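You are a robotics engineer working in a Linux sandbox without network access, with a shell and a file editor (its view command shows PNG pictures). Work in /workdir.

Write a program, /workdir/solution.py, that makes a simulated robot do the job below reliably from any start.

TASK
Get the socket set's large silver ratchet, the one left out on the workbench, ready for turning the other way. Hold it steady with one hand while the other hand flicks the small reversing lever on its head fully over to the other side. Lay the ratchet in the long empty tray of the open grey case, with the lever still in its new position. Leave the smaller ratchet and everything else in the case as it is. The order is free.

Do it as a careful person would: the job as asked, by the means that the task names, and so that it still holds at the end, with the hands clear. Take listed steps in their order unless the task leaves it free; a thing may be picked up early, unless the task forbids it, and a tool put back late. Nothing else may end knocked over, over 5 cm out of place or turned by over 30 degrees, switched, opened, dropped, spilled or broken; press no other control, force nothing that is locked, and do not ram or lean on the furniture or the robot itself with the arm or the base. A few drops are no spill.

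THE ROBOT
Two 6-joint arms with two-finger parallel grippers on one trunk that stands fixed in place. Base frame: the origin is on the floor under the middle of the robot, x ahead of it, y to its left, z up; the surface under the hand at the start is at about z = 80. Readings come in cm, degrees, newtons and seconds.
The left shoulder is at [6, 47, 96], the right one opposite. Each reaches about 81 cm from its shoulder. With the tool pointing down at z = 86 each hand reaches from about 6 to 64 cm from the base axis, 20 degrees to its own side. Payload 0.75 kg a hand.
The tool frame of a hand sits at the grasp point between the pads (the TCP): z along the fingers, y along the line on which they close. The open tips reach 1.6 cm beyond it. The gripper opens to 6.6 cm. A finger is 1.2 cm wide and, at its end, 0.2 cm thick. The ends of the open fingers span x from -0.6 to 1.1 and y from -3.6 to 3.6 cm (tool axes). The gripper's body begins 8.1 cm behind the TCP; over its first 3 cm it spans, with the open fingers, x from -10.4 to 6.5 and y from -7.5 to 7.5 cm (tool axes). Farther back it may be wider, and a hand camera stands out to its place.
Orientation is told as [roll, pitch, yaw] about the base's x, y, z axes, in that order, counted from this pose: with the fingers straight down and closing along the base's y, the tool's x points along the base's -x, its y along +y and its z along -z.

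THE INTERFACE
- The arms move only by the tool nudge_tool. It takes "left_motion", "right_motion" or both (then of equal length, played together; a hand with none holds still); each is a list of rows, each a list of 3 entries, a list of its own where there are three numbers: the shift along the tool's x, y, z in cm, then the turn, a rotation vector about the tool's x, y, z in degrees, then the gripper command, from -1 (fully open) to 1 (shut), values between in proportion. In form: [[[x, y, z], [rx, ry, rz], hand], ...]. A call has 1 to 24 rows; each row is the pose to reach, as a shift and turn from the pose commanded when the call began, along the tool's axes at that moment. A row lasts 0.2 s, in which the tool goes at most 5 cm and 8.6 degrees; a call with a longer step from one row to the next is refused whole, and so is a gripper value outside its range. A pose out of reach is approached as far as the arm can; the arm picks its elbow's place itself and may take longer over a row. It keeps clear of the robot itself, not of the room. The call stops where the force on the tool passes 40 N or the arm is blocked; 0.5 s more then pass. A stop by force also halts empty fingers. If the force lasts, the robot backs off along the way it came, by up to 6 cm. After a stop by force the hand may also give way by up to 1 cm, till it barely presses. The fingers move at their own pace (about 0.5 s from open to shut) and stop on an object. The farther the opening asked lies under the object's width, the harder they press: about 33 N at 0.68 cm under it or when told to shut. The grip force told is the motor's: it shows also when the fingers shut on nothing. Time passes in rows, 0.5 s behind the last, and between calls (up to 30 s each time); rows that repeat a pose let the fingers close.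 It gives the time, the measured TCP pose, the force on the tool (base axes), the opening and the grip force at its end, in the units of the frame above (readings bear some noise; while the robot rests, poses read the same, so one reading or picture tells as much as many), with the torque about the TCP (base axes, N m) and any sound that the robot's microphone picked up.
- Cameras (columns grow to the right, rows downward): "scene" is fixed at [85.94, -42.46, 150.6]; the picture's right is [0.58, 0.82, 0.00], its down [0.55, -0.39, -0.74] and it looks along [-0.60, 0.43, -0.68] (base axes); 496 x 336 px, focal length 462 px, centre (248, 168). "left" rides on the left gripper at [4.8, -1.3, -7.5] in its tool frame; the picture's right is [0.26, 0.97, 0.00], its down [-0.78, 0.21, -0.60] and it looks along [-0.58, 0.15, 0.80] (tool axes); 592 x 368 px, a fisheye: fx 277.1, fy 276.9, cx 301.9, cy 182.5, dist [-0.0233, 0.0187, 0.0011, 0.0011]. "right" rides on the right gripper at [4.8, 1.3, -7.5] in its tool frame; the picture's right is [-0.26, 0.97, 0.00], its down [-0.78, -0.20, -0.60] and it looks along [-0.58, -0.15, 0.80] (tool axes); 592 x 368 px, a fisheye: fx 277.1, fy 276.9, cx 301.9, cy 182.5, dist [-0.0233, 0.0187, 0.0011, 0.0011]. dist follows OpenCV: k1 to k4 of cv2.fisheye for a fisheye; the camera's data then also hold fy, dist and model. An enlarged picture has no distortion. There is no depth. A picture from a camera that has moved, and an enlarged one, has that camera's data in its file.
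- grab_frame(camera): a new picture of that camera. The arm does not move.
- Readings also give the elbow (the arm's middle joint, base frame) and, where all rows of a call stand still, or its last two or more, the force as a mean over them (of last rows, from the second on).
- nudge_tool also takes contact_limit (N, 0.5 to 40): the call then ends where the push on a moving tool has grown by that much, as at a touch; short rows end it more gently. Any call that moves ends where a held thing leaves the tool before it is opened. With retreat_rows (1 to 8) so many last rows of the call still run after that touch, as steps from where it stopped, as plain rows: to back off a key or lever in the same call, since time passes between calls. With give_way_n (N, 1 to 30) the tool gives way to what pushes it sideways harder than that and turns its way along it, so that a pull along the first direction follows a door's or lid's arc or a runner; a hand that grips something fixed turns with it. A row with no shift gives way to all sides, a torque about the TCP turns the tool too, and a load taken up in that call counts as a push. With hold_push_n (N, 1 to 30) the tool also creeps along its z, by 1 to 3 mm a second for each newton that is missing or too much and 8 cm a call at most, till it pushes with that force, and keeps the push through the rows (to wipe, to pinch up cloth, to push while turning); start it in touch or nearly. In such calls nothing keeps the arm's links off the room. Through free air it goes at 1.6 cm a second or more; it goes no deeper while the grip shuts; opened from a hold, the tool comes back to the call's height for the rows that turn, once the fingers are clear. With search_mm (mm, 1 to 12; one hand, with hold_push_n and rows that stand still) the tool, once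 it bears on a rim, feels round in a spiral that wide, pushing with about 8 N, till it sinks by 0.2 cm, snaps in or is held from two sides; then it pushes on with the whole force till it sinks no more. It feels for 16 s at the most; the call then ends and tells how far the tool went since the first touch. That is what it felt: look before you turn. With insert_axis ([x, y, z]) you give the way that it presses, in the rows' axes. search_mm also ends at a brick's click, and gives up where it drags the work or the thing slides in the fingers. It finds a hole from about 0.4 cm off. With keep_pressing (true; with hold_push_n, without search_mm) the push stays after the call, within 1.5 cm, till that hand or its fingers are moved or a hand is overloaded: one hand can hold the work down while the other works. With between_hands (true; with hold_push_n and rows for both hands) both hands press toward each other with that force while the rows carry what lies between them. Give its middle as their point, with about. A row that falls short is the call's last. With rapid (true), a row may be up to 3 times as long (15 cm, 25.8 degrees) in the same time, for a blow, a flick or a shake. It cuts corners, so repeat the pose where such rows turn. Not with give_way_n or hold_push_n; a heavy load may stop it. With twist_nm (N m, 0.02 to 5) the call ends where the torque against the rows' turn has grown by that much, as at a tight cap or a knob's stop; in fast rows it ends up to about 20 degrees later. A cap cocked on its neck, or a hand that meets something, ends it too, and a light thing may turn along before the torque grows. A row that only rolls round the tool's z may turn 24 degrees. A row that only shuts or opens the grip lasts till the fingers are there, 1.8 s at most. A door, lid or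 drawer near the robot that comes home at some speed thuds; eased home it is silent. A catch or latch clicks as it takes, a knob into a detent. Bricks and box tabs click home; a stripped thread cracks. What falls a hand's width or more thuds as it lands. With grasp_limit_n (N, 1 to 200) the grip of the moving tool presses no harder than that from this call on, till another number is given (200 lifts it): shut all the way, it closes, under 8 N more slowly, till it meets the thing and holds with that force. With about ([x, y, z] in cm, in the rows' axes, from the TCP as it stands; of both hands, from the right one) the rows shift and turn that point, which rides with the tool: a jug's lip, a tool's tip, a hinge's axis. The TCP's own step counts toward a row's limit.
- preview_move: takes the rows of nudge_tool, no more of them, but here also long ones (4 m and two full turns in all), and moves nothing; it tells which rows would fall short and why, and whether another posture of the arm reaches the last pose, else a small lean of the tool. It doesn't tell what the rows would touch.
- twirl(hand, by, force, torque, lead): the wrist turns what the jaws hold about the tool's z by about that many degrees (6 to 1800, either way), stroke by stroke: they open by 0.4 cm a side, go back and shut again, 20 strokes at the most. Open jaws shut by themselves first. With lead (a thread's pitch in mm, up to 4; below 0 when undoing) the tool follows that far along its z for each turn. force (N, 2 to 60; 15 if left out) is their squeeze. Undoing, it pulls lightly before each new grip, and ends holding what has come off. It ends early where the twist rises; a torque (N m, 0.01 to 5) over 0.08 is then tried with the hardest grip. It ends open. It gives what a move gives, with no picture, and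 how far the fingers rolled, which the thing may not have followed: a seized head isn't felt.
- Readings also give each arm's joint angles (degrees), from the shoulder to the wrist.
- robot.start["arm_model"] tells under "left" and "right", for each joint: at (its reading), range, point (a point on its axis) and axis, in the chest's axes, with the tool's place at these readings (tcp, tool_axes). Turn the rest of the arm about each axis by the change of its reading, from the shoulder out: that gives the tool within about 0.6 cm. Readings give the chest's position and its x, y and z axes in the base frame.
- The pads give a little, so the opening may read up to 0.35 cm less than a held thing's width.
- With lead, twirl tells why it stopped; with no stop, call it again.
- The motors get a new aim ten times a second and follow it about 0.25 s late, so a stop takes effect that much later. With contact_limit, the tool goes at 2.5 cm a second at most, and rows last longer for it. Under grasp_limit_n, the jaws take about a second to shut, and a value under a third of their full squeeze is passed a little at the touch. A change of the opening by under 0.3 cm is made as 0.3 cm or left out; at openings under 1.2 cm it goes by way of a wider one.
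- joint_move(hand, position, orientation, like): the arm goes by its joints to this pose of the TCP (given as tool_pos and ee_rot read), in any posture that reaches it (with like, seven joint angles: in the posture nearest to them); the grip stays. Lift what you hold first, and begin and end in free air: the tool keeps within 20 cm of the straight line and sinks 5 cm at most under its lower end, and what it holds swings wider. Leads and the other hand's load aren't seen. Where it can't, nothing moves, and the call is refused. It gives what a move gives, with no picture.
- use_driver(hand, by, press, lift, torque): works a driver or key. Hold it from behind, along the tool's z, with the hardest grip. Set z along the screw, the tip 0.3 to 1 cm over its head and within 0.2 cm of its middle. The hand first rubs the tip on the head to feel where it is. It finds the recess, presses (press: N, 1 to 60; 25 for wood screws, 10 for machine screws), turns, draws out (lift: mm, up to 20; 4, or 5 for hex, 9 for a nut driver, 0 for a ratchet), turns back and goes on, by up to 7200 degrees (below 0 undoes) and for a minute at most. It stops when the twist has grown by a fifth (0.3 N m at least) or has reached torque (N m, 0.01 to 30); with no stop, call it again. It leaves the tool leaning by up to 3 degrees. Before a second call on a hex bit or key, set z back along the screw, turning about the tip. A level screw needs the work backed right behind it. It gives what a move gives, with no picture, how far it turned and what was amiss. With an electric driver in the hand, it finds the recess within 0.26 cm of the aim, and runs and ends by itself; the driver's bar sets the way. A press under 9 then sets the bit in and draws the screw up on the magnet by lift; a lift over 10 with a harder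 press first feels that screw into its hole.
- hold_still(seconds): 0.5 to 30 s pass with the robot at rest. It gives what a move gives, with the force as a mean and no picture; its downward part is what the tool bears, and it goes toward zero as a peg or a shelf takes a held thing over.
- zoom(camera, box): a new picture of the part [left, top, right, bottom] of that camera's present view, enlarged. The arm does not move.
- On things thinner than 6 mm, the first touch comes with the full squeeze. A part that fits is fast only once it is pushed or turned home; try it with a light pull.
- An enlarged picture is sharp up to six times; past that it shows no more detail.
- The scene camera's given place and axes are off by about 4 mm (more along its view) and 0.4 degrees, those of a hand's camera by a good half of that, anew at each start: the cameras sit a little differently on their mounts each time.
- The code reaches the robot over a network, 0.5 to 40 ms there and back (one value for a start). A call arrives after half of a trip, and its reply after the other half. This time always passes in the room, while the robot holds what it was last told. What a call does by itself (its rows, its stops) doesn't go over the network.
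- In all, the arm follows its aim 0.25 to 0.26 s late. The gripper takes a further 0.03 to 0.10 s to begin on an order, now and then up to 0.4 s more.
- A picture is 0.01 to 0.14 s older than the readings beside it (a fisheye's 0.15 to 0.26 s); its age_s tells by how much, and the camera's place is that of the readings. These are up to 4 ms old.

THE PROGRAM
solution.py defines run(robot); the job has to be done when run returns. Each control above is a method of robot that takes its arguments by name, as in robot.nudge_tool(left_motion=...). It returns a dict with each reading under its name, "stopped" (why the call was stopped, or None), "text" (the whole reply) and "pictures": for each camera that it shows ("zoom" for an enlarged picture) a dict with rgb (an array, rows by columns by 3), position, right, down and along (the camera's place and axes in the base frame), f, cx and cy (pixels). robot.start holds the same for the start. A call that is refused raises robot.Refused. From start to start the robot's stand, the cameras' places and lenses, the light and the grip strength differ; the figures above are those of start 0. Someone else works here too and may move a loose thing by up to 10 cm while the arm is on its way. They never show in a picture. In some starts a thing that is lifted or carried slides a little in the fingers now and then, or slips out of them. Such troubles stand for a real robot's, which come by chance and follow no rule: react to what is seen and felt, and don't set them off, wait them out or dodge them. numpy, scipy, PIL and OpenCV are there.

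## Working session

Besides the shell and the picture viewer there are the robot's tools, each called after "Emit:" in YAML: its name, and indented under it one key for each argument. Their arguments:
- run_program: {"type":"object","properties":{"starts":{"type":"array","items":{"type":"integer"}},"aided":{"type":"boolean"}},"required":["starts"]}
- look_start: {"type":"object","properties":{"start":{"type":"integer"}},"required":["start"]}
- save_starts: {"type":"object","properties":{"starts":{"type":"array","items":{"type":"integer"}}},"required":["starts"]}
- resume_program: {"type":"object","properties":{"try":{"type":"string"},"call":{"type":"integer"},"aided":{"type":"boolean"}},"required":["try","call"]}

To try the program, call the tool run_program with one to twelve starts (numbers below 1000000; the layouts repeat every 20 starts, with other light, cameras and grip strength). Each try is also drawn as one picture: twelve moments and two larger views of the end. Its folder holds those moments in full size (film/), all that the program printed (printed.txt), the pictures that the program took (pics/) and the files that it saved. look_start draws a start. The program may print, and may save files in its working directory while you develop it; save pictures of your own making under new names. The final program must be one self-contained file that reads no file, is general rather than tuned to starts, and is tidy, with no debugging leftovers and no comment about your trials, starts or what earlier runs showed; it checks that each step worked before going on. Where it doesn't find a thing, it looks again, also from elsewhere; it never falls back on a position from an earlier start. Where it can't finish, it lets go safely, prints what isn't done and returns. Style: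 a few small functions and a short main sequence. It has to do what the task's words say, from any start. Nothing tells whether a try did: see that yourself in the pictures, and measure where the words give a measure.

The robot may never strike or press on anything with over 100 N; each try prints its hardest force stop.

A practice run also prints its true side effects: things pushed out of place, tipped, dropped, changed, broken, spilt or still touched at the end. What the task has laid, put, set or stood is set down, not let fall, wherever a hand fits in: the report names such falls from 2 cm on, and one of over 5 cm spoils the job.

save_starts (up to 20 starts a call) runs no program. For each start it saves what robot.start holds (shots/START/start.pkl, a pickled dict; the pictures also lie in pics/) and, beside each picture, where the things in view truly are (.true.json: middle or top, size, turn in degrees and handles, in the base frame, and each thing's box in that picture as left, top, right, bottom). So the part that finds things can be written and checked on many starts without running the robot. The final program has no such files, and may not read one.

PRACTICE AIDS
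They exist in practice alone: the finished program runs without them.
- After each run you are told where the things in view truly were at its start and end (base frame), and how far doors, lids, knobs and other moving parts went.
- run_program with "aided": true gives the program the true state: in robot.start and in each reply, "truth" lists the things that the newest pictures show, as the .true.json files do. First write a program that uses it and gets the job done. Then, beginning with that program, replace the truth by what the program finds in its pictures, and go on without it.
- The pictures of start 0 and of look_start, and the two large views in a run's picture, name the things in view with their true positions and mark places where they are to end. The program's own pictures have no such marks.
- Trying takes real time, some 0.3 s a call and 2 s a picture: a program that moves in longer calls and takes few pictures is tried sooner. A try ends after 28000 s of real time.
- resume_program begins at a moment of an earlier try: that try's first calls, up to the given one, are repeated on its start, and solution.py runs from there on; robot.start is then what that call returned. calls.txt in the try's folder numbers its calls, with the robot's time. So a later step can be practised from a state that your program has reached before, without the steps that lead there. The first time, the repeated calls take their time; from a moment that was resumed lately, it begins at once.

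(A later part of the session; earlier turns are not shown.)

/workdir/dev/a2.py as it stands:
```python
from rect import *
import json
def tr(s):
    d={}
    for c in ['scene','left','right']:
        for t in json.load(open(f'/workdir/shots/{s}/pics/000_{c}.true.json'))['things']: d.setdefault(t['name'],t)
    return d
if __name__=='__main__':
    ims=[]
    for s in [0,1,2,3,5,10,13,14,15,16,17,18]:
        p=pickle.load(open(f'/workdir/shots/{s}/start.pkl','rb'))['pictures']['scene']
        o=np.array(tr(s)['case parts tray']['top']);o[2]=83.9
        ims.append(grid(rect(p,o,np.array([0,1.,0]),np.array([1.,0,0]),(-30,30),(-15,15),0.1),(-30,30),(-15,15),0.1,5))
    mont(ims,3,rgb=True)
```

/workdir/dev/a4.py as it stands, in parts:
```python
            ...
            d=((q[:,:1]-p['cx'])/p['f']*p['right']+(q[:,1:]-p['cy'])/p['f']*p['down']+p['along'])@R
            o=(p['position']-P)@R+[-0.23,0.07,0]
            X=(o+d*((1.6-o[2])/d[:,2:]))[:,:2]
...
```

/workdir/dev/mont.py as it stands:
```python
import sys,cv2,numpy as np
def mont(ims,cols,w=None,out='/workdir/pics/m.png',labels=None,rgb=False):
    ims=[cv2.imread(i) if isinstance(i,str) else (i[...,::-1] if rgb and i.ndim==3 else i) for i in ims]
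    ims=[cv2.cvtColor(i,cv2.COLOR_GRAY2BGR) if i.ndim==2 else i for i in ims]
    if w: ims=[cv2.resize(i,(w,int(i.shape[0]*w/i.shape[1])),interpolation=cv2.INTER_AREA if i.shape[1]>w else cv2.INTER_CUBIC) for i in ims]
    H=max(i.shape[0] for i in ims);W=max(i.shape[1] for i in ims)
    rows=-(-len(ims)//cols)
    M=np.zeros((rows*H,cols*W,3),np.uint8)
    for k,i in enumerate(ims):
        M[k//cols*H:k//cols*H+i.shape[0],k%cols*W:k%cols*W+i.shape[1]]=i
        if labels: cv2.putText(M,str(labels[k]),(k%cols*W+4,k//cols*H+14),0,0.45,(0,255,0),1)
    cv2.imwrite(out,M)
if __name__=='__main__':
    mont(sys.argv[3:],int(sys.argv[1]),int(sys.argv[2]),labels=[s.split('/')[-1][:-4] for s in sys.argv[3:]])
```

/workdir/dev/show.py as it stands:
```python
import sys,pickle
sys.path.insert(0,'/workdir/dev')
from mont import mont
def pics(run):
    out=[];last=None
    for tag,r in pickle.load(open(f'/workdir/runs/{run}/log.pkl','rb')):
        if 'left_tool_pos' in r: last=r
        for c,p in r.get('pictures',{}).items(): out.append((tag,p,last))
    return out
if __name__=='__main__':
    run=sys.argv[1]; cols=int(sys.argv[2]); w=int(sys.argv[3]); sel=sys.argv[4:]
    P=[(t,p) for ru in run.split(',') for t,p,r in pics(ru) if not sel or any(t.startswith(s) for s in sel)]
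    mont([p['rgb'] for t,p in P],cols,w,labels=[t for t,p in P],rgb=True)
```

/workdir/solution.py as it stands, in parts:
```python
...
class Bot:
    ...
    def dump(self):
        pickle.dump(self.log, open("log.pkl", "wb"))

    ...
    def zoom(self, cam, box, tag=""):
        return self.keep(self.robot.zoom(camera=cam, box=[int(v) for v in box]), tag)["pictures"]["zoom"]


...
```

Emit:
save_starts:
  starts: [20,21,22,23,24,25,26,27,28,29,30,31,32,33,34,35,36,37,38,39]

```text
shots/20: start.pkl, pics/000_scene.true.json, pics/000_right.true.json, pics/000_left.true.json
shots/21: start.pkl, pics/000_scene.true.json, pics/000_right.true.json, pics/000_left.true.json
shots/22: start.pkl, pics/000_scene.true.json, pics/000_right.true.json, pics/000_left.true.json
shots/23: start.pkl, pics/000_scene.true.json, pics/000_right.true.json, pics/000_left.true.json
shots/24: start.pkl, pics/000_scene.true.json, pics/000_right.true.json, pics/000_left.true.json
shots/25: start.pkl, pics/000_scene.true.json, pics/000_right.true.json, pics/000_left.true.json
shots/26: start.pkl, pics/000_scene.true.json, pics/000_right.true.json, pics/000_left.true.json
shots/27: start.pkl, pics/000_scene.true.json, pics/000_right.true.json, pics/000_left.true.json
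shots/28: start.pkl, pics/000_scene.true.json, pics/000_right.true.json, pics/000_left.true.json
shots/29: start.pkl, pics/000_scene.true.json, pics/000_right.true.json, pics/000_left.true.json
shots/30: start.pkl, pics/000_scene.true.json, pics/000_right.true.json, pics/000_left.true.json
shots/31: start.pkl, pics/000_scene.true.json, pics/000_right.true.json, pics/000_left.true.json
shots/32: start.pkl, pics/000_scene.true.json, pics/000_right.true.json, pics/000_left.true.json
shots/33: start.pkl, pics/000_scene.true.json, pics/000_right.true.json, pics/000_left.true.json
shots/34: start.pkl, pics/000_scene.true.json, pics/000_right.true.json, pics/000_left.true.json
shots/35: start.pkl, pics/000_scene.true.json, pics/000_right.true.json, pics/000_left.true.json
shots/36: start.pkl, pics/000_scene.true.json, pics/000_right.true.json, pics/000_left.true.json
shots/37: start.pkl, pics/000_scene.true.json, pics/000_right.true.json, pics/000_left.true.json
shots/38: start.pkl, pics/000_scene.true.json, pics/000_right.true.json, pics/000_left.true.json
shots/39: start.pkl, pics/000_scene.true.json, pics/000_right.true.json, pics/000_left.true.json
```

```bash
cd /workdir/dev; sed -i 's/^r=least_squares.*/r=least_squares(lambda b:res([-0.35,0.65,0.17,*b,0]),[0.2,0.1,0.4],loss="soft_l1",f_scale=0.02); print(r.x,np.median(r.fun),np.percentile(r.fun,90))\nfor X,o,s,w in data: print(s,w,X[::len(X)\/\/9].round(2).tolist())/' a4.py; python3 a4.py
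cat > vis.py <<'E'
import cv2
import numpy as np
from scipy.spatial.transform import Rotation

BENCH = 80.0
UP = np.array([0.0, 0.0, 1.0])

# The ratchet's frame: origin at the lever's pivot on the head's top, u toward the handle, w up.
PROFILE = np.array([(-2.15, 1.73), (-0.9, 1.66), (0.3, 1.52), (0.85, 1.29), (1.65, 0.88), (2.45, 0.59), (3.2, 0.51),
                    (7.0, 0.51), (8.2, 0.76), (15.7, 0.76)])
SLOPE = np.radians(3.3)
PIVOT_HEIGHT = 2.4


def turn(axis, degrees):
    return Rotation.from_rotvec(np.radians(degrees) * np.asarray(axis, float)).as_matrix()


def arc(u, v, radius, w, first=0, last=360):
    a = np.radians(np.linspace(first, last, 25))
    return np.c_[u + radius * np.cos(a), v + radius * np.sin(a), np.full(25, w)]


def outline(lines, spacing):
    """Evenly spaced points on polylines, with their unit tangents."""
    points, tangents = [], []
    for line in map(np.asarray, lines):
        steps = np.diff(line, axis=0)
        ends = np.r_[0, np.cumsum(np.linalg.norm(steps, axis=1))]
        at = np.arange(spacing / 2, ends[-1], spacing)
        k = np.searchsorted(ends, at) - 1
        unit = steps[k] / np.diff(ends)[k, None]
        points.append(line[k] + unit * (at - ends[k])[:, None])
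        tangents.append(unit)
    return np.vstack(points), np.vstack(tangents)


def ratchet_lines(until=17.0):
    side = np.c_[PROFILE, np.interp(PROFILE[:, 0], [0.5, 3.0], [-0.4, -0.7])]
    side = side[side[:, 0] < until]
    lines = [side, side * [1, -1, 1], arc(-2.15, 0, 1.73, -0.4, 90, 270), arc(-2.15, 0, 0.57, 0.05)]
    return lines + [arc(15.7, 0, 0.76, -0.7, -90, 90)] * (until > 16)


def rectangle(u0, u1, v0, v1):
    return [(u0, v0, 0), (u1, v0, 0), (u1, v1, 0), (u0, v1, 0), (u0, v0, 0)]


def finger_lines(width):
    line = np.array([(0.95, 1.1, 0.1), (0.65, 0.17, 1.6), (0.65, 0, 1.6), (-0.35, 0, 1.6), (-0.6, 0, 0.1)]) + [0, width / 2, 0]
    return [line, line * [1, -1, 1]]


def project(pic, points):
    """Pixels of points in the base frame; NaN where the picture does not show them."""
    d = (points - pic["position"]) @ np.array([pic["right"], pic["down"], pic["along"]]).T
    r = np.hypot(d[..., 0], d[..., 1]) + 1e-9
    angle = np.arctan2(r, d[..., 2])
    if pic.get("model") == "fisheye":
        scale = angle * np.polyval([*pic["dist"][::-1], 1], angle**2) / r
    else:
        scale = np.tan(angle) / r
    pixels = d[..., :2] * scale[..., None] * [pic["f"], pic.get("fy", pic["f"])] + [pic["cx"], pic["cy"]]
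    inside = (angle < 1.0) & (pixels > 1).all(-1) & (pixels < np.array(pic["rgb"].shape[1::-1]) - 1).all(-1)
    return np.where(inside[..., None], pixels, np.nan)


def colours(pic, points):
    """Log brightness, blueness and greenness at a 2D array of points."""
    if "channels" not in pic:
        r, g, b = cv2.split(np.log(cv2.GaussianBlur(pic["rgb"].astype(np.float32), (0, 0), 0.8) + 30))
        pic["channels"] = cv2.merge([(r + g + b) / 3, 2 * (b - r), 2 * g - r - b])
    pixels = project(pic, points).astype(np.float32) - 0.5
    values = cv2.remap(pic["channels"], np.nan_to_num(pixels), None, cv2.INTER_LINEAR)
    return np.where(np.isnan(pixels[..., :1]), np.float32("nan"), values)


def edge_field(image, soft):
    """Edge direction (as a doubled angle) and strength, saturating above `soft`."""
    gx, gy = (np.nan_to_num(cv2.Sobel(image, cv2.CV_32F, *d, scale=0.125)) for d in ((1, 0), (0, 1)))
    xx, yy, xy = (gx * gx).sum(2), (gy * gy).sum(2), (gx * gy).sum(2)
    return [cv2.GaussianBlur(c / (xx + yy + soft**2), (0, 0), 0.8) for c in (xx - yy, 2 * xy, xx + yy)]


def search(pic, lines, plain, centre, span, yaws, cell, soft=0.04):
    """Best place and yaw of a level outline within `span` of `centre`; `plain` lines are to show no edges."""
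    points, tangents = outline(lines, cell / 2)
    blank = outline(plain, cell / 2)[0]
    reach = int(np.abs(np.hypot(*np.vstack([points, blank]).T[:2])).max() / cell) + 2
    ticks = np.arange(-int(span / cell) - reach, int(span / cell) + reach + 1) * cell
    grid = np.asarray(centre) + np.stack([*np.meshgrid(ticks, ticks), np.zeros((len(ticks),) * 2)], -1)
    size = (cv2.getOptimalDFTSize(len(ticks)),) * 2
    spectra = [np.fft.rfft2(c, size) for c in edge_field(colours(pic, grid), soft)]
    best = (-1.0, None, None)
    for yaw in yaws:
        axes = turn(UP, yaw)
        double = 2 * np.arctan2(*(tangents @ axes.T).T[1::-1]) + np.pi
        total = 0
        for spectrum, at, weight in zip(spectra, (points, points, blank), (np.cos(double), np.sin(double), -0.6)):
            kernel = np.zeros(size, np.float32)
            np.add.at(kernel, tuple(np.rint(at @ axes.T / cell).astype(int).T[1::-1]), weight / len(at))
            total = total + spectrum * np.fft.rfft2(kernel).conj()
        inner = slice(reach, len(ticks) - reach)
        scores = np.fft.irfft2(total, size)[inner, inner]
        at = np.unravel_index(scores.argmax(), scores.shape)
        if scores[at] > best[0]:
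            best = (float(scores[at]), grid[inner, inner][at], yaw)
    return best


def refine(pic, model, origin, axes, doubt, reaches):
    """Pull an outline onto the picture's edges. `doubt`: spread of the start pose (cm and degrees, own axes)."""
    points, tangents = model
    offsets = np.linspace(-1, 1, 41)
    prior = np.diag(1 / np.r_[doubt[:3], np.radians(doubt[3:])] ** 2)
    change = np.zeros(6)
    for reach in reaches:
        now = axes @ Rotation.from_rotvec(change[3:]).as_matrix()
        at = origin + axes @ change[:3] + points @ now.T
        normals = np.cross(tangents @ now.T, at - pic["position"])
        normals /= np.linalg.norm(normals, axis=1)[:, None]
        profile = colours(pic, at[:, None] + normals[:, None] * (reach * offsets)[:, None])
        slope = np.nan_to_num(np.linalg.norm(np.gradient(profile, reach * offsets, axis=1), axis=2))
        vote = (slope**2 / (slope**2 + 1.0)) ** 2 * np.exp(-2 * offsets**2)
        miss = reach * (vote @ offsets) / (vote.sum(1) + 1e-6)
        weight = vote.max(1) / 0.3**2 * len(points) ** -1 * 100
        own = normals @ now
        rows = np.c_[normals @ axes, np.cross(points, own)]
        change += np.linalg.solve((rows.T * weight) @ rows + prior, (rows.T * weight) @ miss - prior @ change)
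    seen = ~np.isnan(profile).any((1, 2))
    quality = float(np.mean(vote.max(1)[seen] > 0.1)) if seen.mean() > 0.4 else 0.0
    return origin + axes @ change[:3], axes @ Rotation.from_rotvec(change[3:]).as_matrix(), quality


MIDDLE = np.array([6.3, 0, -0.7])
HULL = [[(-4.8, 0, 0), (-3.9, 2.3, 0), (0.5, 2.5, 0), (3.5, 1.5, 0), (17.4, 1.6, 0), (17.4, -1.6, 0), (3.5, -1.5, 0), (0.5, -2.5, 0), (-3.9, -2.3, 0), (-4.8, 0, 0)]]


def search_ratchet(pic, centre, span, yaws, cell=0.2):
    score, middle, yaw = search(pic, [l - MIDDLE for l in ratchet_lines()], [l - MIDDLE for l in np.array(HULL)], centre, span, yaws, cell)
    axes = turn(UP, yaw) @ turn([0, 1, 0], np.degrees(SLOPE))
    return middle - axes @ MIDDLE, axes, score


# Tray: u along it, v toward the case's hinge
TRAY_LINES = [rectangle(-19, 19, -5, 5), rectangle(-4.5, 4.5, -8.5, -5.9), [(-25.5, 5, 0), (-25.5, -8.5, 0)], [(25.5, 5, 0), (25.5, -8.5, 0)], [(-23, -10.7, 0), (23, -10.7, 0)]]
TRAY_PLAIN = [rectangle(-15, -11, -1, 2), rectangle(10, 14, -1, 2), [(-22, -9.6, 0), (22, -9.6, 0)]]
E
cat > t1.py <<'E'
import sys,time,pickle
from vis import *
from a2 import tr
np.set_printoptions(precision=2,suppress=True,linewidth=200)
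for s in range(40):
    p=pickle.load(open(f'/workdir/shots/{s}/start.pkl','rb'))['pictures']['scene']
    T=tr(s); t=time.time()
    o,A,sc=search_ratchet(p,[45,-5,81.3],40,range(-180,180,4),0.25)
    t1=time.time()-t
    s2,c,yaw=search(p,TRAY_LINES,TRAY_PLAIN,[55,0,83.9],35,range(-180,0,2),0.3)
    print(s,'ratchet %.2f'%sc,(o-T['large ratchet reversing lever']['pivot'])[:2],round(np.degrees(np.arctan2(A[1,0],A[0,0]))),'tray %.2f'%s2,(c-T['case parts tray']['top'])[:2],yaw,'%.1f %.1f'%(t1,time.time()-t-t1))
E
python3 t1.py
```

```text
[0.172 0.134 0.647] 0.018425799029672785 0.06540155199694556
1.0 6.61 [[0.63, 3.26], [0.14, 3.27], [-0.37, 3.29], [-0.83, 3.59], [-1.33, 3.9], [0.13, 5.46], [0.27, 4.91], [0.41, 4.36], [0.54, 3.84], [0.65, 3.34]]
-1.0 6.61 [[0.63, -3.59], [0.49, -4.01], [0.34, -4.43], [0.21, -4.85], [-1.68, -3.79], [-1.05, -3.56], [-0.46, -3.34], [0.06, -3.28], [0.54, -3.28], [0.63, -3.58]]
1.0 3.3 [[0.63, 1.63], [0.25, 1.63], [-0.16, 1.62], [-0.56, 1.72], [-0.96, 1.91], [-1.38, 2.09], [-1.82, 2.29], [0.44, 2.45], [0.57, 2.03], [0.64, 1.64]]
-1.0 3.3 [[0.66, -1.82], [0.5, -2.15], [0.36, -2.49], [-1.88, -1.9], [-1.37, -1.82], [-0.88, -1.73], [-0.42, -1.66], [0.0, -1.64], [0.4, -1.64], [0.67, -1.76]]
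1.0 1.99 [[0.68, 0.96], [0.21, 0.95], [-0.29, 0.96], [-0.77, 1.12], [-1.27, 1.31], [-1.8, 1.51], [0.19, 2.53], [0.37, 2.0], [0.54, 1.5], [0.67, 1.02]]
-1.0 1.99 [[0.69, -1.2], [0.48, -1.6], [0.27, -2.0], [0.07, -2.4], [-1.85, -1.17], [-1.24, -1.12], [-0.67, -1.06], [-0.13, -1.03], [0.37, -1.04], [0.7, -1.18]]
0 ratchet 0.39 [-0.49  0.45] -80 tray 0.46 [-0.1 -0.5] -90 0.4 0.3
1 ratchet 0.33 [-0.41  1.11] -76 tray 0.55 [1. 0.] -90 0.3 0.3
2 ratchet 0.45 [ 0.09 -1.14] -76 tray 0.50 [ 1.2 -1.5] -90 0.3 0.3
3 ratchet 0.41 [-1.91 -0.14] -76 tray 0.54 [-0.4  0.2] -90 0.3 0.3
4 ratchet 0.49 [-0.41 -0.14] -76 tray 0.56 [ 0.9 -0.1] -90 0.3 0.3
5 ratchet 0.46 [-0.66 -0.14] -76 tray 0.59 [0.2 0.4] -90 0.3 0.3
6 ratchet 0.47 [-0.16 -0.39] -76 tray 0.49 [0.7 0. ] -90 0.3 0.3
7 ratchet 0.40 [-0.91  0.61] -76 tray 0.50 [ 0.6 -0.3] -90 0.3 0.3
8 ratchet 0.50 [-0.66 -0.14] -76 tray 0.56 [0.2 0.2] -90 0.3 0.3
9 ratchet 0.41 [-0.91  1.11] -76 tray 0.44 [0.6 0.2] -90 0.3 0.3
10 ratchet 0.45 [0.51 0.95] -80 tray 0.50 [ 0.6 -0.9] -90 0.3 0.3
11 ratchet 0.49 [-0.91 -0.39] -76 tray 0.61 [ 0.2 -0.1] -90 0.3 0.3
12 ratchet 0.47 [0.26 0.45] -80 tray 0.57 [ 0.6 -0.1] -90 0.3 0.3
13 ratchet 0.40 [0.09 0.36] -76 tray 0.56 [1.1 0.2] -90 0.3 0.3
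14 ratchet 0.45 [0.34 0.86] -76 tray 0.56 [1.5 0.8] -90 0.3 0.3
15 ratchet 0.32 [29.63 11.8 ] -88 tray 0.53 [ 0.9 -1. ] -90 0.3 0.3
16 ratchet 0.48 [-0.24  0.2 ] -80 tray 0.60 [ 0.  -0.4] -90 0.3 0.3
17 ratchet 0.43 [-1.66  0.36] -76 tray 0.57 [-0.3  0.5] -90 0.3 0.3
18 ratchet 0.39 [-1.16 -1.64] -76 tray 0.52 [-0.6 -0.1] -90 0.3 0.3
19 ratchet 0.31 [12.13 -8.2 ] -88 tray 0.52 [-0.6  0.2] -90 0.3 0.3
20 ratchet 0.49 [ 0.09 -0.14] -76 tray 0.50 [1.1 0.4] -90 0.3 0.3
21 ratchet 0.44 [-0.91  1.36] -76 tray 0.42 [0.7 1.2] -90 0.3 0.3
22 ratchet 0.51 [ 0.09 -0.14] -76 tray 0.59 [0.6 0. ] -90 0.3 0.3
23 ratchet 0.38 [ 0.76 -0.05] -80 tray 0.58 [1.1 0.2] -90 0.3 0.3
24 ratchet 0.33 [-0.74  1.45] -80 tray 0.60 [0.  1.1] -90 0.3 0.3
25 ratchet 0.36 [-1.41  1.11] -76 tray 0.44 [-0.1  0.7] -90 0.3 0.3
26 ratchet 0.38 [-1.66  0.36] -76 tray 0.47 [-0.5 -0.3] -90 0.3 0.3
27 ratchet 0.48 [-1.41 -0.89] -76 tray 0.58 [ 0.  -0.6] -90 0.3 0.3
28 ratchet 0.44 [-1.41  0.36] -76 tray 0.56 [-0.1  0.2] -90 0.3 0.3
29 ratchet 0.33 [14.82 -8.2 ] -92 tray 0.56 [ 0.6 -1.3] -90 0.3 0.3
30 ratchet 0.43 [-1.66  0.36] -76 tray 0.55 [-0.6  0.3] -90 0.3 0.3
31 ratchet 0.41 [-1.66  1.11] -76 tray 0.51 [-0.4  0.5] -90 0.3 0.3
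32 ratchet 0.53 [-0.91  0.36] -76 tray 0.59 [0.3 0.5] -90 0.3 0.3
33 ratchet 0.43 [-1.16 -1.39] -76 tray 0.55 [-0.4 -0.4] -90 0.3 0.3
34 ratchet 0.51 [-0.41 -0.39] -76 tray 0.58 [0.3 0.2] -90 0.3 0.3
35 ratchet 0.40 [-0.24  0.7 ] -80 tray 0.57 [-0.3 -1.3] -90 0.3 0.3
36 ratchet 0.37 [-0.74  1.45] -80 tray 0.51 [-0.3 -0.1] -90 0.3 0.3
37 ratchet 0.45 [-1.16  0.11] -76 tray 0.60 [0.  0.2] -90 0.3 0.3
38 ratchet 0.34 [-0.66  0.36] -76 tray 0.45 [ 0.9 -0.4] -90 0.3 0.3
39 ratchet 0.43 [-0.49  0.45] -80 tray 0.59 [-0.9  1.7] -90 0.3 0.3
```

```bash
cd /workdir/dev; sed -i 's/(0.95, 1.1, 0.1), (0.65, 0.17, 1.6), (0.65, 0, 1.6), (-0.35, 0, 1.6), (-0.6, 0, 0.1)/(0.92, 0.9, 0.1), (0.65, 0.17, 1.6), (0.65, 0, 1.6), (-0.35, 0, 1.6), (-0.54, 0, 0.1)/' vis.py
cat > arm.py <<'E'

JOINTS = [0, 1, 3, 4, 5, 6]
PLAY = np.array([0.15, 1.15, 0.5, 0.12, 0.35, 0.2])
OPEN = 6.6


class Arm:
    def __init__(self, robot, side):
        self.robot, self.side = robot, side
        model = robot.start["arm_model"][side]
        chest = np.array(robot.start["chest position"])
        self.home = np.array(model["at"])[JOINTS]
        self.points = np.array(model["point"])[JOINTS] + chest
        self.hinges = np.array(model["axis"])[JOINTS]
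        self.tool = np.array(model["tcp"]) + chest, Rotation.from_matrix(np.array(model["tool_axes"]).T).as_matrix()
        self.lead = np.zeros(6)
        self.grip = -1.0
        self.read(robot.start)

    def read(self, reply):
        self.reply = reply
        self.pos = np.array(reply[self.side + "_tool_pos"])
        self.axes = Rotation.from_euler("xyz", reply[self.side + "_ee_rot"], degrees=True).as_matrix() * [-1, 1, -1]
        self.width = reply[self.side + "_gripper_width"]
        self.joints = self.inverse(self.pos, self.axes, np.array(reply[self.side + "_joint angles"])[JOINTS])

    def forward(self, joints):
        spin, shift, points, hinges = np.eye(3), np.zeros(3), [], []
        for point, hinge, angle in zip(self.points, self.hinges, joints - self.home):
            points.append(spin @ point + shift)
            hinges.append(spin @ hinge)
            spin = spin @ turn(hinge, angle)
            shift = points[-1] - spin @ point
        pos = spin @ self.tool[0] + shift
        return pos, spin @ self.tool[1], np.c_[np.cross(hinges, pos - points), hinges].T

    def inverse(self, pos, axes, joints):
        for _ in range(12):
            at, spin, jacobian = self.forward(joints)
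            miss = np.r_[pos - at, Rotation.from_matrix(axes @ spin.T).as_rotvec()]
            if np.abs(miss).max() < 1e-5:
                break
            joints = joints + np.clip(np.degrees(np.linalg.solve(jacobian, miss)), -10, 10)
        return joints

    def move(self, pos, axes, step=2.0):
        swing = Rotation.from_matrix(axes @ self.axes.T).as_rotvec(degrees=True)
        count = int(max(np.linalg.norm(pos - self.pos) / step, np.linalg.norm(swing) / 5.5)) + 1
        part = min(count, 22)
        start, start_axes, _ = self.forward(self.joints + self.lead)
        joints, lead, rows = self.joints, self.lead, []
        for share in np.arange(1, part + 1) / count:
            ahead = self.inverse(self.pos + share * (pos - self.pos), turn(swing, share) @ self.axes, joints)
            lead = np.where(np.abs(ahead - joints) > 0.02, np.sign(ahead - joints) * PLAY, lead)
            joints = ahead
            at, spin, _ = self.forward(joints + lead)
            rows.append([((at - start) @ start_axes).tolist(), Rotation.from_matrix(start_axes.T @ spin).as_rotvec(degrees=True).tolist(), self.grip])
        before = self.joints
        self.read(self.robot.nudge_tool(**{self.side + "_motion": rows + rows[-1:]}))
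        raw = joints + lead - self.joints
        print(f"  {self.side} miss", (self.pos - pos).round(2), "dq", (joints - before).round(2), "short", (joints - self.joints).round(2), self.reply[self.side + "_wrist_force"], self.reply["stopped"] or "", [k for k in self.reply if "reach" in k or "sound" in k or "clear" in k] or "")
        self.lead = np.clip(raw, -PLAY, PLAY)
        if part < count:
            self.move(pos, axes, step)

    def fingers(self, width, **options):
        self.grip = 1 - 2 * width / OPEN
        self.read(self.robot.nudge_tool(**{self.side + "_motion": [[[0, 0, 0], [0, 0, 0], self.grip]] * 3}, **options))
        print(f"  {self.side} fingers", width, self.width, self.reply[self.side + "_gripper_force"], self.pos, self.reply[self.side + "_wrist_force"], self.reply["stopped"] or "", [(k, v) for k, v in self.reply.items() if "sound" in k or "heard" in k])

    def touch_down(self, pos, axes, lowest, step=0.15):
        lag = 0.0
        while self.pos[2] > lowest:
            height = self.pos[2]
            self.move(np.r_[pos[:2], height - step], axes)
            lag = max(0.0, lag + 0.7 * step - (height - self.pos[2]))
            print("    z", self.pos[2], round(lag, 2))
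            if lag > 0.25:
                return True
        return False

    def picture(self, around=None, size=None):
        if around is None:
            return self.robot.grab_frame(camera=self.side)["pictures"][self.side]
        lens = self.robot.start["pictures"][self.side]
        first, first_axes = self.tool
        centre = np.nan_to_num(project(lens, first + first_axes @ ((around - self.pos) @ self.axes)), nan=200)
        centre = np.clip(centre, size, np.array(lens["rgb"].shape[1::-1]) - size)
        return self.robot.zoom(camera=self.side, box=[int(v) for v in (*(centre - size), *(centre + size))])["pictures"]["zoom"]


def level(axes):
    return turn(UP, np.degrees(np.arctan2(axes[1, 0], axes[0, 0])))


def tool_axes(axes, pitch, roll=0.0):
    """Fingers closing across `axes`' u, the wrist leaning toward +u by `pitch` and toward -v by `roll`."""
    return axes @ turn([1, 0, 0], roll) @ turn([0, 1, 0], pitch) @ np.diag([-1.0, 1, -1])
E
cat > dbg.py <<'E'


import pickle as _pickle
np.set_printoptions(precision=2, suppress=True, linewidth=200)


class _Logged:
    def __init__(self, robot):
        self._robot, self.start, self.Refused, self.log = robot, robot.start, robot.Refused, [("start", robot.start)]

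    def __getattr__(self, name):
        def call(**kw):
            r = getattr(self._robot, name)(**kw)
            keep = dict(r); keep["pictures"] = {c: dict(p) for c, p in r.get("pictures", {}).items()}; keep["args"] = kw
            self.log.append((f"{len(self.log)}{kw.get('camera', '')}" + ("z" if name == "zoom" else ""), keep))
            for t in r.get("truth") or []:
                if t["name"] == "large ratchet": print("      TRUE ratchet", t["centre"], t["yaw"], t["tilt"], t["foot_top_z"])
                if t["name"].endswith("reversing lever") and t["name"].startswith("large"): print("      TRUE lever", t["pivot"], t["axis"], t["now"])
            return r
        return call


_run = run


def run(robot):
    logged = _Logged(robot)
    try:
        _run(logged)
    finally:
        _pickle.dump(logged.log, open("log.pkl", "wb"))
E
cat > e5.py <<'E'

GRASP_U, PITCH, ROLL, LEAN = 7.0, 30, 17, 22
BODY = outline(ratchet_lines(), 0.15)
HEAD = outline(ratchet_lines(4) + [arc(0, 0, 0.5, 0.0, 70, 290), [(3.2, 0.51, -0.7), (5, 0.51, -0.7)], [(3.2, -0.51, -0.7), (5, -0.51, -0.7)]], 0.08)

def yaw_of(axes):
    return np.degrees(np.arctan2(axes[1, 0], axes[0, 0]))

def see(pic, model, o, A, span):
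    if span:
        o, A, s = search_ratchet(pic, o + A @ MIDDLE, span, yaw_of(A) + np.arange(-9, 10, 3), 0.12)
        print("search", o, yaw_of(A), s)
    o, A, q = refine(pic, model, o, A, [0.5, 0.5, 0.4, 0.5, 2, 3], [0.6, 0.5, 0.4, 0.3, 0.25, 0.2, 0.15, 0.15])
    print("refined", o, yaw_of(A), A[:, 2], q)
    return o, A

def run(robot):
    L, R = Arm(robot, "left"), Arm(robot, "right")
    o, A, s = search_ratchet(robot.start["pictures"]["scene"], [38, -8, 81.3], 12, range(-180, 180, 4), 0.25)
    print("scene", o, yaw_of(A), s)
    back = turn(UP, 180)
    L.move(np.array([26, 22, 100.]), tool_axes(level(A) @ back, 0))
    G = tool_axes(level(A), PITCH, ROLL)
    pad = np.array([0.15, 0, 0.75])
    for h, span in ((10, 3), (3, 1.5)):
        R.move(o + A @ [GRASP_U, 0, -0.7] - G @ pad + h * UP, G)
        o, A = see(R.picture(), BODY, o, A, span)
        G = tool_axes(level(A), PITCH, ROLL)
    R.fingers(2.8)
    aim = o + A @ [GRASP_U, 0, -0.7] - G @ pad
    print("aim", aim)
    R.move(aim + 0.8 * UP, G, 0.6)
    print(R.touch_down(aim, G, aim[2] - 1))
    R.fingers(0)
    o, A = see(R.picture(), BODY, o, A, 0)
    robot.grab_frame(camera="scene")
    L.fingers(3.8)
    F = tool_axes(level(A) @ back, LEAN)
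    corner = np.array([-0.35, L.width / 2, 1.6])
    for h in (5, 2, 0.7):
        L.move(o + A @ [0.7, -0.85, 0] - F @ corner + h * UP, F, 2.0 if h > 3 else 0.6)
        pic = L.picture(L.pos + L.axes @ [0, 0, 2.5], 110)
        t, tA, q = refine(pic, outline(finger_lines(L.width), 0.08), L.pos, L.axes, [0.4, 0.4, 0.4, 0.1, 0.1, 0.1], [0.6, 0.5, 0.4, 0.3, 0.2, 0.15, 0.1, 0.1])
        print("tips", (t - L.pos) @ L.axes, q)
        corner = np.array([-0.35, L.width / 2, 1.6]) + (t - L.pos) @ L.axes
        o, A = see(pic, HEAD, o, A, 0)
        print("corner at", (L.pos + L.axes @ corner - o) @ A)
    aim = o + A @ [0.7, -0.85, 0] - F @ corner
    print("aim", aim)
    print(L.touch_down(aim, F, aim[2] - 0.8))
    pic = L.picture(L.pos + L.axes @ [0, 0, 2.5], 110)
    o, A = see(pic, HEAD, o, A, 0)
    print("corner at", (L.pos + L.axes @ corner - o) @ A)
    for w in (3.0, 2.5, 2.0, 1.5, 1.2):
        L.fingers(w)
        print(L.reply["right_tool_pos"], L.reply["right_wrist_force"], L.reply["right_gripper_width"])
        L.picture(L.pos + L.axes @ [0, 0, 2.5], 110)
    print(L.reply["text"])
    L.fingers(3)
    L.move(L.pos + 3 * UP, F, 1)
    L.picture(L.pos + L.axes @ [0, 0, 2.5], 110)
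E
cat vis.py arm.py e5.py dbg.py > ../solution.py
```

```text
(no output)
```

Emit:
run_program:
  starts: [2]
  aided: true

```text
start 2: the program ran to its end; ended at 38 s after 39 calls; force stops 0; side effects: big ratchet is still touched; picture: runs/006_start2/film.png
truly, at the start (base frame, cm): large ratchet middle [39.5, -4.4, 81.3], turned -80.0 degrees; large ratchet reversing lever middle [38.3, 1.5, 82.5], turned to -24.0 degrees (shut -24.0, open 24.0); case parts tray top [61.9, 0.0, 80.8], turned -90.0 degrees; large ratchet release button middle [38.0, 3.8, 82.6], slid to -0.0 (shut 0.0, open 0.2); quarter drive socket middle [56.4, 22.0, 82.6], turned 98.0 degrees; quarter drive socket middle [57.8, 22.0, 82.6], turned -9.0 degrees; quarter drive socket middle [59.2, 22.0, 82.6], turned 36.0 degrees; quarter drive socket middle [60.7, 22.0, 82.6], turned -105.0 degrees; quarter drive socket middle [62.4, 22.0, 82.6], turned 90.0 degrees; flange nut middle [61.0, 28.2, 82.3], turned -90.0 degrees; quarter drive socket middle [64.1, 22.0, 82.6], turned 88.0 degrees; wide stud washer middle [61.0, 28.2, 81.9], turned -90.0 degrees; quarter drive socket middle [56.4, -21.8, 82.6], turned -21.0 degrees; quarter drive socket middle [57.9, -21.8, 82.6], turned -173.0 degrees; quarter drive socket middle [66.0, 22.0, 82.6], turned 89.0 degrees; quarter drive socket middle [59.4, -21.8, 82.6], turned 159.0 degrees
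truly, at the end (base frame, cm): large ratchet middle [39.5, -4.5, 81.4], turned -80.0 degrees; large ratchet reversing lever middle [38.6, 1.5, 82.5], turned to 23.9 degrees (shut -24.0, open 24.0); case parts tray top [61.9, 0.0, 80.8], turned -90.0 degrees; large ratchet release button middle [38.1, 3.8, 82.6], slid to -0.0 (shut 0.0, open 0.2); quarter drive socket middle [56.4, -21.8, 82.6], turned -21.0 degrees; quarter drive socket middle [57.9, -21.8, 82.6], turned -173.0 degrees; quarter drive socket middle [59.4, -21.8, 82.6], turned 159.0 degrees; quarter drive socket middle [60.9, -21.8, 82.6], turned -12.0 degrees; quarter drive socket middle [56.4, 22.0, 82.6], turned 98.0 degrees; quarter drive socket middle [62.5, -21.8, 82.6], turned 81.0 degrees; quarter drive socket middle [57.8, 22.0, 82.6], turned -9.0 degrees; quarter drive socket middle [64.2, -21.8, 82.6], turned 153.0 degrees; quarter drive socket middle [59.2, 22.0, 82.6], turned 36.0 degrees; quarter drive socket middle [60.7, 22.0, 82.6], turned -105.0 degrees; quarter drive socket middle [66.0, -21.8, 82.6], turned 87.0 degrees; socket set case middle [67.7, 0.0, 81.9], turned -90.0 degrees
truly, parts that move: large ratchet reversing lever turns from -24 (shut) to 24 (open) degrees: -24 at the start, -24 to 23.9 on the way, 23.9 at the end; large ratchet release button slides from 0 (shut) to 2 (open) mm: -0 at the start, -0 to -0 on the way, -0 at the end
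ver [38.4, 1.7, 82.4] [-0.06, -0.07, 1.0] -24.0
  left fingers 2.0 2.16 3.0 [38.62  1.25 83.53] [-5.3, 2.2, 11.2]  []
[39.43, -5.46, 81.59] [-3.7, -0.9, 13.3] 1.14
      TRUE ratchet [39.5, -4.5, 81.3] -80.0 5 [79.9, 82.8]
      TRUE lever [38.4, 1.7, 82.4] [-0.06, -0.07, 1.0] -24.0
      TRUE ratchet [39.5, -4.5, 81.4] -80.0 5 [79.9, 82.8]
      TRUE lever [38.4, 1.7, 82.4] [-0.05, -0.07, 1.0] 23.9
  left fingers 1.5 1.26 1.7 [38.91  1.31 83.6 ] [1.6, -0.7, 0.8] stopped in row 1 (left hand): the held thing left the tool; the commanded pose is now the measured one [('heard', 'click')]
[39.4, -5.46, 81.6] [-5.3, -4.0, -1.6] 1.14
      TRUE ratchet [39.5, -4.5, 81.4] -80.0 5 [79.9, 82.8]
      TRUE lever [38.4, 1.7, 82.4] [-0.05, -0.07, 1.0] 23.9
      TRUE ratchet [39.5, -4.5, 81.4] -80.0 5 [79.9, 82.8]
      TRUE lever [38.4, 1.7, 82.4] [-0.05, -0.07, 1.0] 23.9
  left fingers 1.2 1.23 0.8 [38.92  1.32 83.61] [0.3, -0.4, -0.3]  []
[39.4, -5.47, 81.61] [-3.9, -3.8, -1.5] 1.14
      TRUE ratchet [39.5, -4.5, 81.4] -80.0 5 [79.9, 82.8]
      TRUE lever [38.4, 1.7, 82.4] [-0.05, -0.07, 1.0] 23.9
time_s: 35.4
left_tool_pos: [38.92, 1.32, 83.61]
left_ee_rot: [0.0, 22.7, 102.1]
left_wrist_force: [0.3, -0.4, -0.3]
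left_mean force: [0.18, -0.55, 0.34]
left_torque: [0.01, -0.08, -0.02]
left_gripper_width: 1.23
left_gripper_force: 0.8
left_joint angles: [50.6, 37.3, 0.0, 81.0, 15.3, 42.3, 143.1]
left_elbow: [20.51, 29.31, 116.29]
right_tool_pos: [39.4, -5.47, 81.61]
right_ee_rot: [19.2, 28.4, -69.0]
right_wrist_force: [-3.9, -3.8, -1.5]
right_mean force: [-4.86, -3.45, -0.93]
right_torque: [0.16, -0.34, -0.27]
right_gripper_width: 1.14
right_gripper_force: 22.7
right_joint angles: [45.3, 32.2, 0.0, 99.7, 43.0, 23.8, 82.9]
right_elbow: [20.81, -32.1, 118.19]
left joints allow a turn about the tool's z of: [310.0, -30.0]
chest position: [0.01, 0.0, 95.99]
chest axes: [[1.0, 0.0, 0.0], [0.0, 1.0, 0.0], [0.0, 0.0, 1.0]]
      TRUE ratchet [39.5, -4.5, 81.4] -80.0 5 [79.9, 82.8]
      TRUE lever [38.4, 1.7, 82.4] [-0.05, -0.07, 1.0] 23.9
  left fingers 3 3.03 0.1 [38.92  1.32 83.61] [-0.6, 0.0, -1.1]  []
      TRUE ratchet [39.5, -4.5, 81.4] -80.0 5 [79.9, 82.8]
      TRUE lever [38.4, 1.7, 82.4] [-0.05, -0.07, 1.0] 23.9
  left miss [-0.04 -0.35  0.95] dq [ 0.15 -2.39 -2.19 -1.9   4.92  2.26] short [-0.29  1.14 -0.5  -0.12  1.07 -0.06] [-1.5, 2.2, -9.7]  
      TRUE ratchet [39.5, -4.5, 81.4] -80.0 5 [79.9, 82.8]
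      TRUE lever [38.4, 1.7, 82.4] [-0.05, -0.07, 1.0] 23.9
```

```bash
cd /workdir; uniq runs/006_start2/printed.txt | awk '!(/TRUE/ && seen[$0]++)' | cut -c1-190 | head -75; python3 dev/show.py 006_start2 5 380
```

```text
scene [38.49  0.56 82.36] -76.0 0.44922515749931335
      TRUE ratchet [39.5, -4.4, 81.3] -80.0 3 [80.0, 82.7]
      TRUE lever [38.4, 1.7, 82.4] [0.01, -0.06, 1.0] -24.0
  left miss [0.03 0.08 0.25] dq [ -1.   -25.67  31.4   -0.19  -6.56 103.12] short [-0.02  0.61 -0.17  0.25  0.23 -0.08] [8.2, -11.1, 3.3]  
  right miss [-0.18 -0.04 -0.64] dq [ -7.45  12.95  22.15  30.81 -60.82  43.84] short [-0.14 -0.48 -0.39 -0.06  0.33  0.14] [0.1, -0.1, 6.0]  
search [38.33  1.71 82.36] -79.0 0.6161013841629028
refined [38.33  1.5  82.18] -78.89844409701955 [ 0.01 -0.06  1.  ] 0.8524590163934426
  right miss [-0.15 -0.17 -0.56] dq [  1.81   6.59   3.77   7.23 -11.26  -5.38] short [ 0.09 -0.5  -0.23 -0.47 -0.08  0.32] [2.7, 1.6, 5.5]  
search [38.33  1.73 82.19] -78.89844409701955 0.46853572130203247
refined [38.3   1.83 82.15] -78.66293855201359 [ 0.01 -0.06  1.  ] 0.96875
  right fingers 2.8 2.79 0.1 [39.44 -6.06 83.97] [4.0, 1.1, 4.9]  []
aim [39.6  -5.51 81.58]
  right miss [-0.14  0.12 -0.37] dq [ 0.35  2.56 -0.64  3.1  -1.91 -3.62] short [-0.21 -0.62  0.62  1.26 -0.6  -1.38] [-9.7, -10.0, 5.5]  
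  right miss [0.1  0.33 0.18] dq [-0.21  0.02  0.71  2.35 -1.13 -2.58] short [-0.07 -0.16  0.49 -0.79 -0.04  1.02] [1.7, 2.4, 6.1]  
    z 82.04 0.14
  right miss [-0.01  0.08 -0.06] dq [-0.07 -0.2   0.49 -0.85 -0.01  1.09] short [-0.2  -0.06 -0.06  0.13  0.51 -0.69] [11.0, 10.8, -5.8]  
    z 81.83 0.03
  right miss [0.02 0.11 0.17] dq [-0.2   0.2  -0.03  0.59  0.29 -1.19] short [-0.03  0.12  0.05 -0.36  0.03  0.52] [-10.2, -8.2, 8.6]  
    z 81.85 0.15
  right miss [-0.01  0.08  0.12] dq [-0.03  0.1   0.05 -0.4   0.05  0.57] short [ 0.    0.06  0.11 -0.19 -0.2  -0.33] [-4.6, -1.6, 9.7]  
    z 81.82 0.23
  right miss [0.   0.08 0.15] dq [ 0.    0.1   0.12 -0.13 -0.23 -0.4 ] short [ 0.01  0.1   0.09 -0.26 -0.16 -0.18] [-4.0, -0.5, 11.0]  
    z 81.82 0.33
True
      TRUE lever [38.4, 1.7, 82.4] [0.0, -0.06, 1.0] -24.0
  right fingers 0 1.2 22.8 [39.42 -5.46 81.61] [-2.4, 0.5, 14.4]  []
refined [38.27  1.86 82.16] -77.93234582489912 [ 0.01 -0.06  1.  ] 0.9855769230769231
  left fingers 3.8 3.81 0.0 [ 26.01  22.22 100.26] [2.8, -4.0, -1.3]  []
      TRUE ratchet [39.5, -4.4, 81.3] -80.0 3 [79.9, 82.7]
      TRUE lever [38.4, 1.7, 82.4] [-0.01, -0.06, 1.0] -24.0
  left miss [ 0.05 -0.03 -0.47] dq [ -1.17  40.35 -31.86  13.37 -26.73 -10.03] short [-0.04 -0.82  0.68  0.33 -0.52 -0.07] [-12.3, 13.7, 0.0]  
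tips [ 0.11 -0.08 -0.14] 1.0
refined [38.44  1.99 82.15] -79.1485211692352 [ 0.01 -0.06  1.  ] 1.0
corner at [ 0.6  -0.9   4.72]
  left miss [ 0.06 -0.17 -0.37] dq [-0.23  1.52  3.08  1.41 -5.1  -1.8 ] short [-0.09 -0.77  0.71  0.17 -0.21 -0.22] [3.6, -4.0, 5.8]  
tips [ 0.07 -0.1  -0.05] 1.0
refined [38.24  1.95 82.15] -79.43013635816806 [ 0.01 -0.06  1.  ] 1.0
corner at [ 0.77 -0.61  1.55]
  left miss [-0.12  0.08 -0.77] dq [ 0.13  0.11  1.66  0.53 -2.04 -0.59] short [ 0.04 -0.7  -0.28 -0.45  0.48  0.22] [3.7, -4.1, 6.7]  
tips [ 0.06 -0.1  -0.06] 1.0
refined [38.18  1.85 82.09] -79.60442340324131 [ 0.01 -0.06  1.  ] 1.0
corner at [ 0.51 -0.87 -0.02]
aim [39.17  1.69 83.59]
      TRUE ratchet [39.5, -4.4, 81.3] -80.0 4 [79.9, 82.8]
      TRUE lever [38.4, 1.7, 82.4] [-0.02, -0.06, 1.0] -24.0
  left miss [0.02 0.   0.13] dq [ 0.18  0.22 -0.   -0.19 -0.71 -0.04] short [ 0.08  0.16 -0.07 -0.26  0.02  0.41] [-5.5, 9.6, 12.3]  
    z 83.55 0.09
  left miss [ 0.09 -0.21  0.15] dq [ 0.08  0.18 -0.06 -0.26 -0.01  0.4 ] short [-0.08  0.02  0.14 -0.04  0.43 -0.01] [-11.1, 16.7, 9.9]  
    z 83.55 0.19
      TRUE ratchet [39.5, -4.4, 81.4] -79.0 5 [79.9, 82.8]
      TRUE lever [38.3, 1.7, 82.4] [-0.05, -0.07, 1.0] -24.0
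  left miss [ 0.03 -0.25  0.12] dq [-0.08  0.02  0.14 -0.04  0.43 -0.01] short [-0.1  -0.04  0.19 -0.23  0.34 -0.44] [10.3, -12.4, 12.0]  
    z 83.52 0.27
True
refined [38.05  1.86 82.  ] -79.31576496105808 [ 0.01 -0.06  1.  ] 1.0
corner at [ 1.   -0.74  0.05]
      TRUE ratchet [39.5, -4.5, 81.3] -80.0 5 [79.9, 82.8]
      TRUE lever [38.4, 1.7, 82.4] [-0.06, -0.07, 1.0] -24.0
  left fingers 3.0 3.06 0.9 [38.94  1.36 83.49] [9.0, -11.9, 14.3]  []
[39.42, -5.46, 81.58] [-3.1, -0.5, 12.9] 1.14
  left fingers 2.5 2.52 1.7 [38.73  1.29 83.5 ] [5.1, -9.3, 14.2]  []
[39.43, -5.47, 81.58] [-3.4, -0.7, 12.5] 1.14
  left fingers 2.0 2.16 3.0 [38.62  1.25 83.53] [-5.3, 2.2, 11.2]  []
[39.43, -5.46, 81.59] [-3.7, -0.9, 13.3] 1.14
      TRUE ratchet [39.5, -4.5, 81.4] -80.0 5 [79.9, 82.8]
      TRUE lever [38.4, 1.7, 82.4] [-0.05, -0.07, 1.0] 23.9
  left fingers 1.5 1.26 1.7 [38.91  1.31 83.6 ] [1.6, -0.7, 0.8] stopped in row 1 (left hand): the held thing left the tool; the commanded pose is now the measured one [('heard', 'click')]
[39.4, -5.46, 81.6] [-5.3, -4.0, -1.6] 1.14
  left fingers 1.2 1.23 0.8 [38.92  1.32 83.61] [0.3, -0.4, -0.3]  []
[39.4, -5.47, 81.61] [-3.9, -3.8, -1.5] 1.14
time_s: 35.4
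left_tool_pos: [38.92, 1.32, 83.61]
left_ee_rot: [0.0, 22.7, 102.1]
left_wrist_force: [0.3, -0.4, -0.3]
left_mean force: [0.18, -0.55, 0.34]
```

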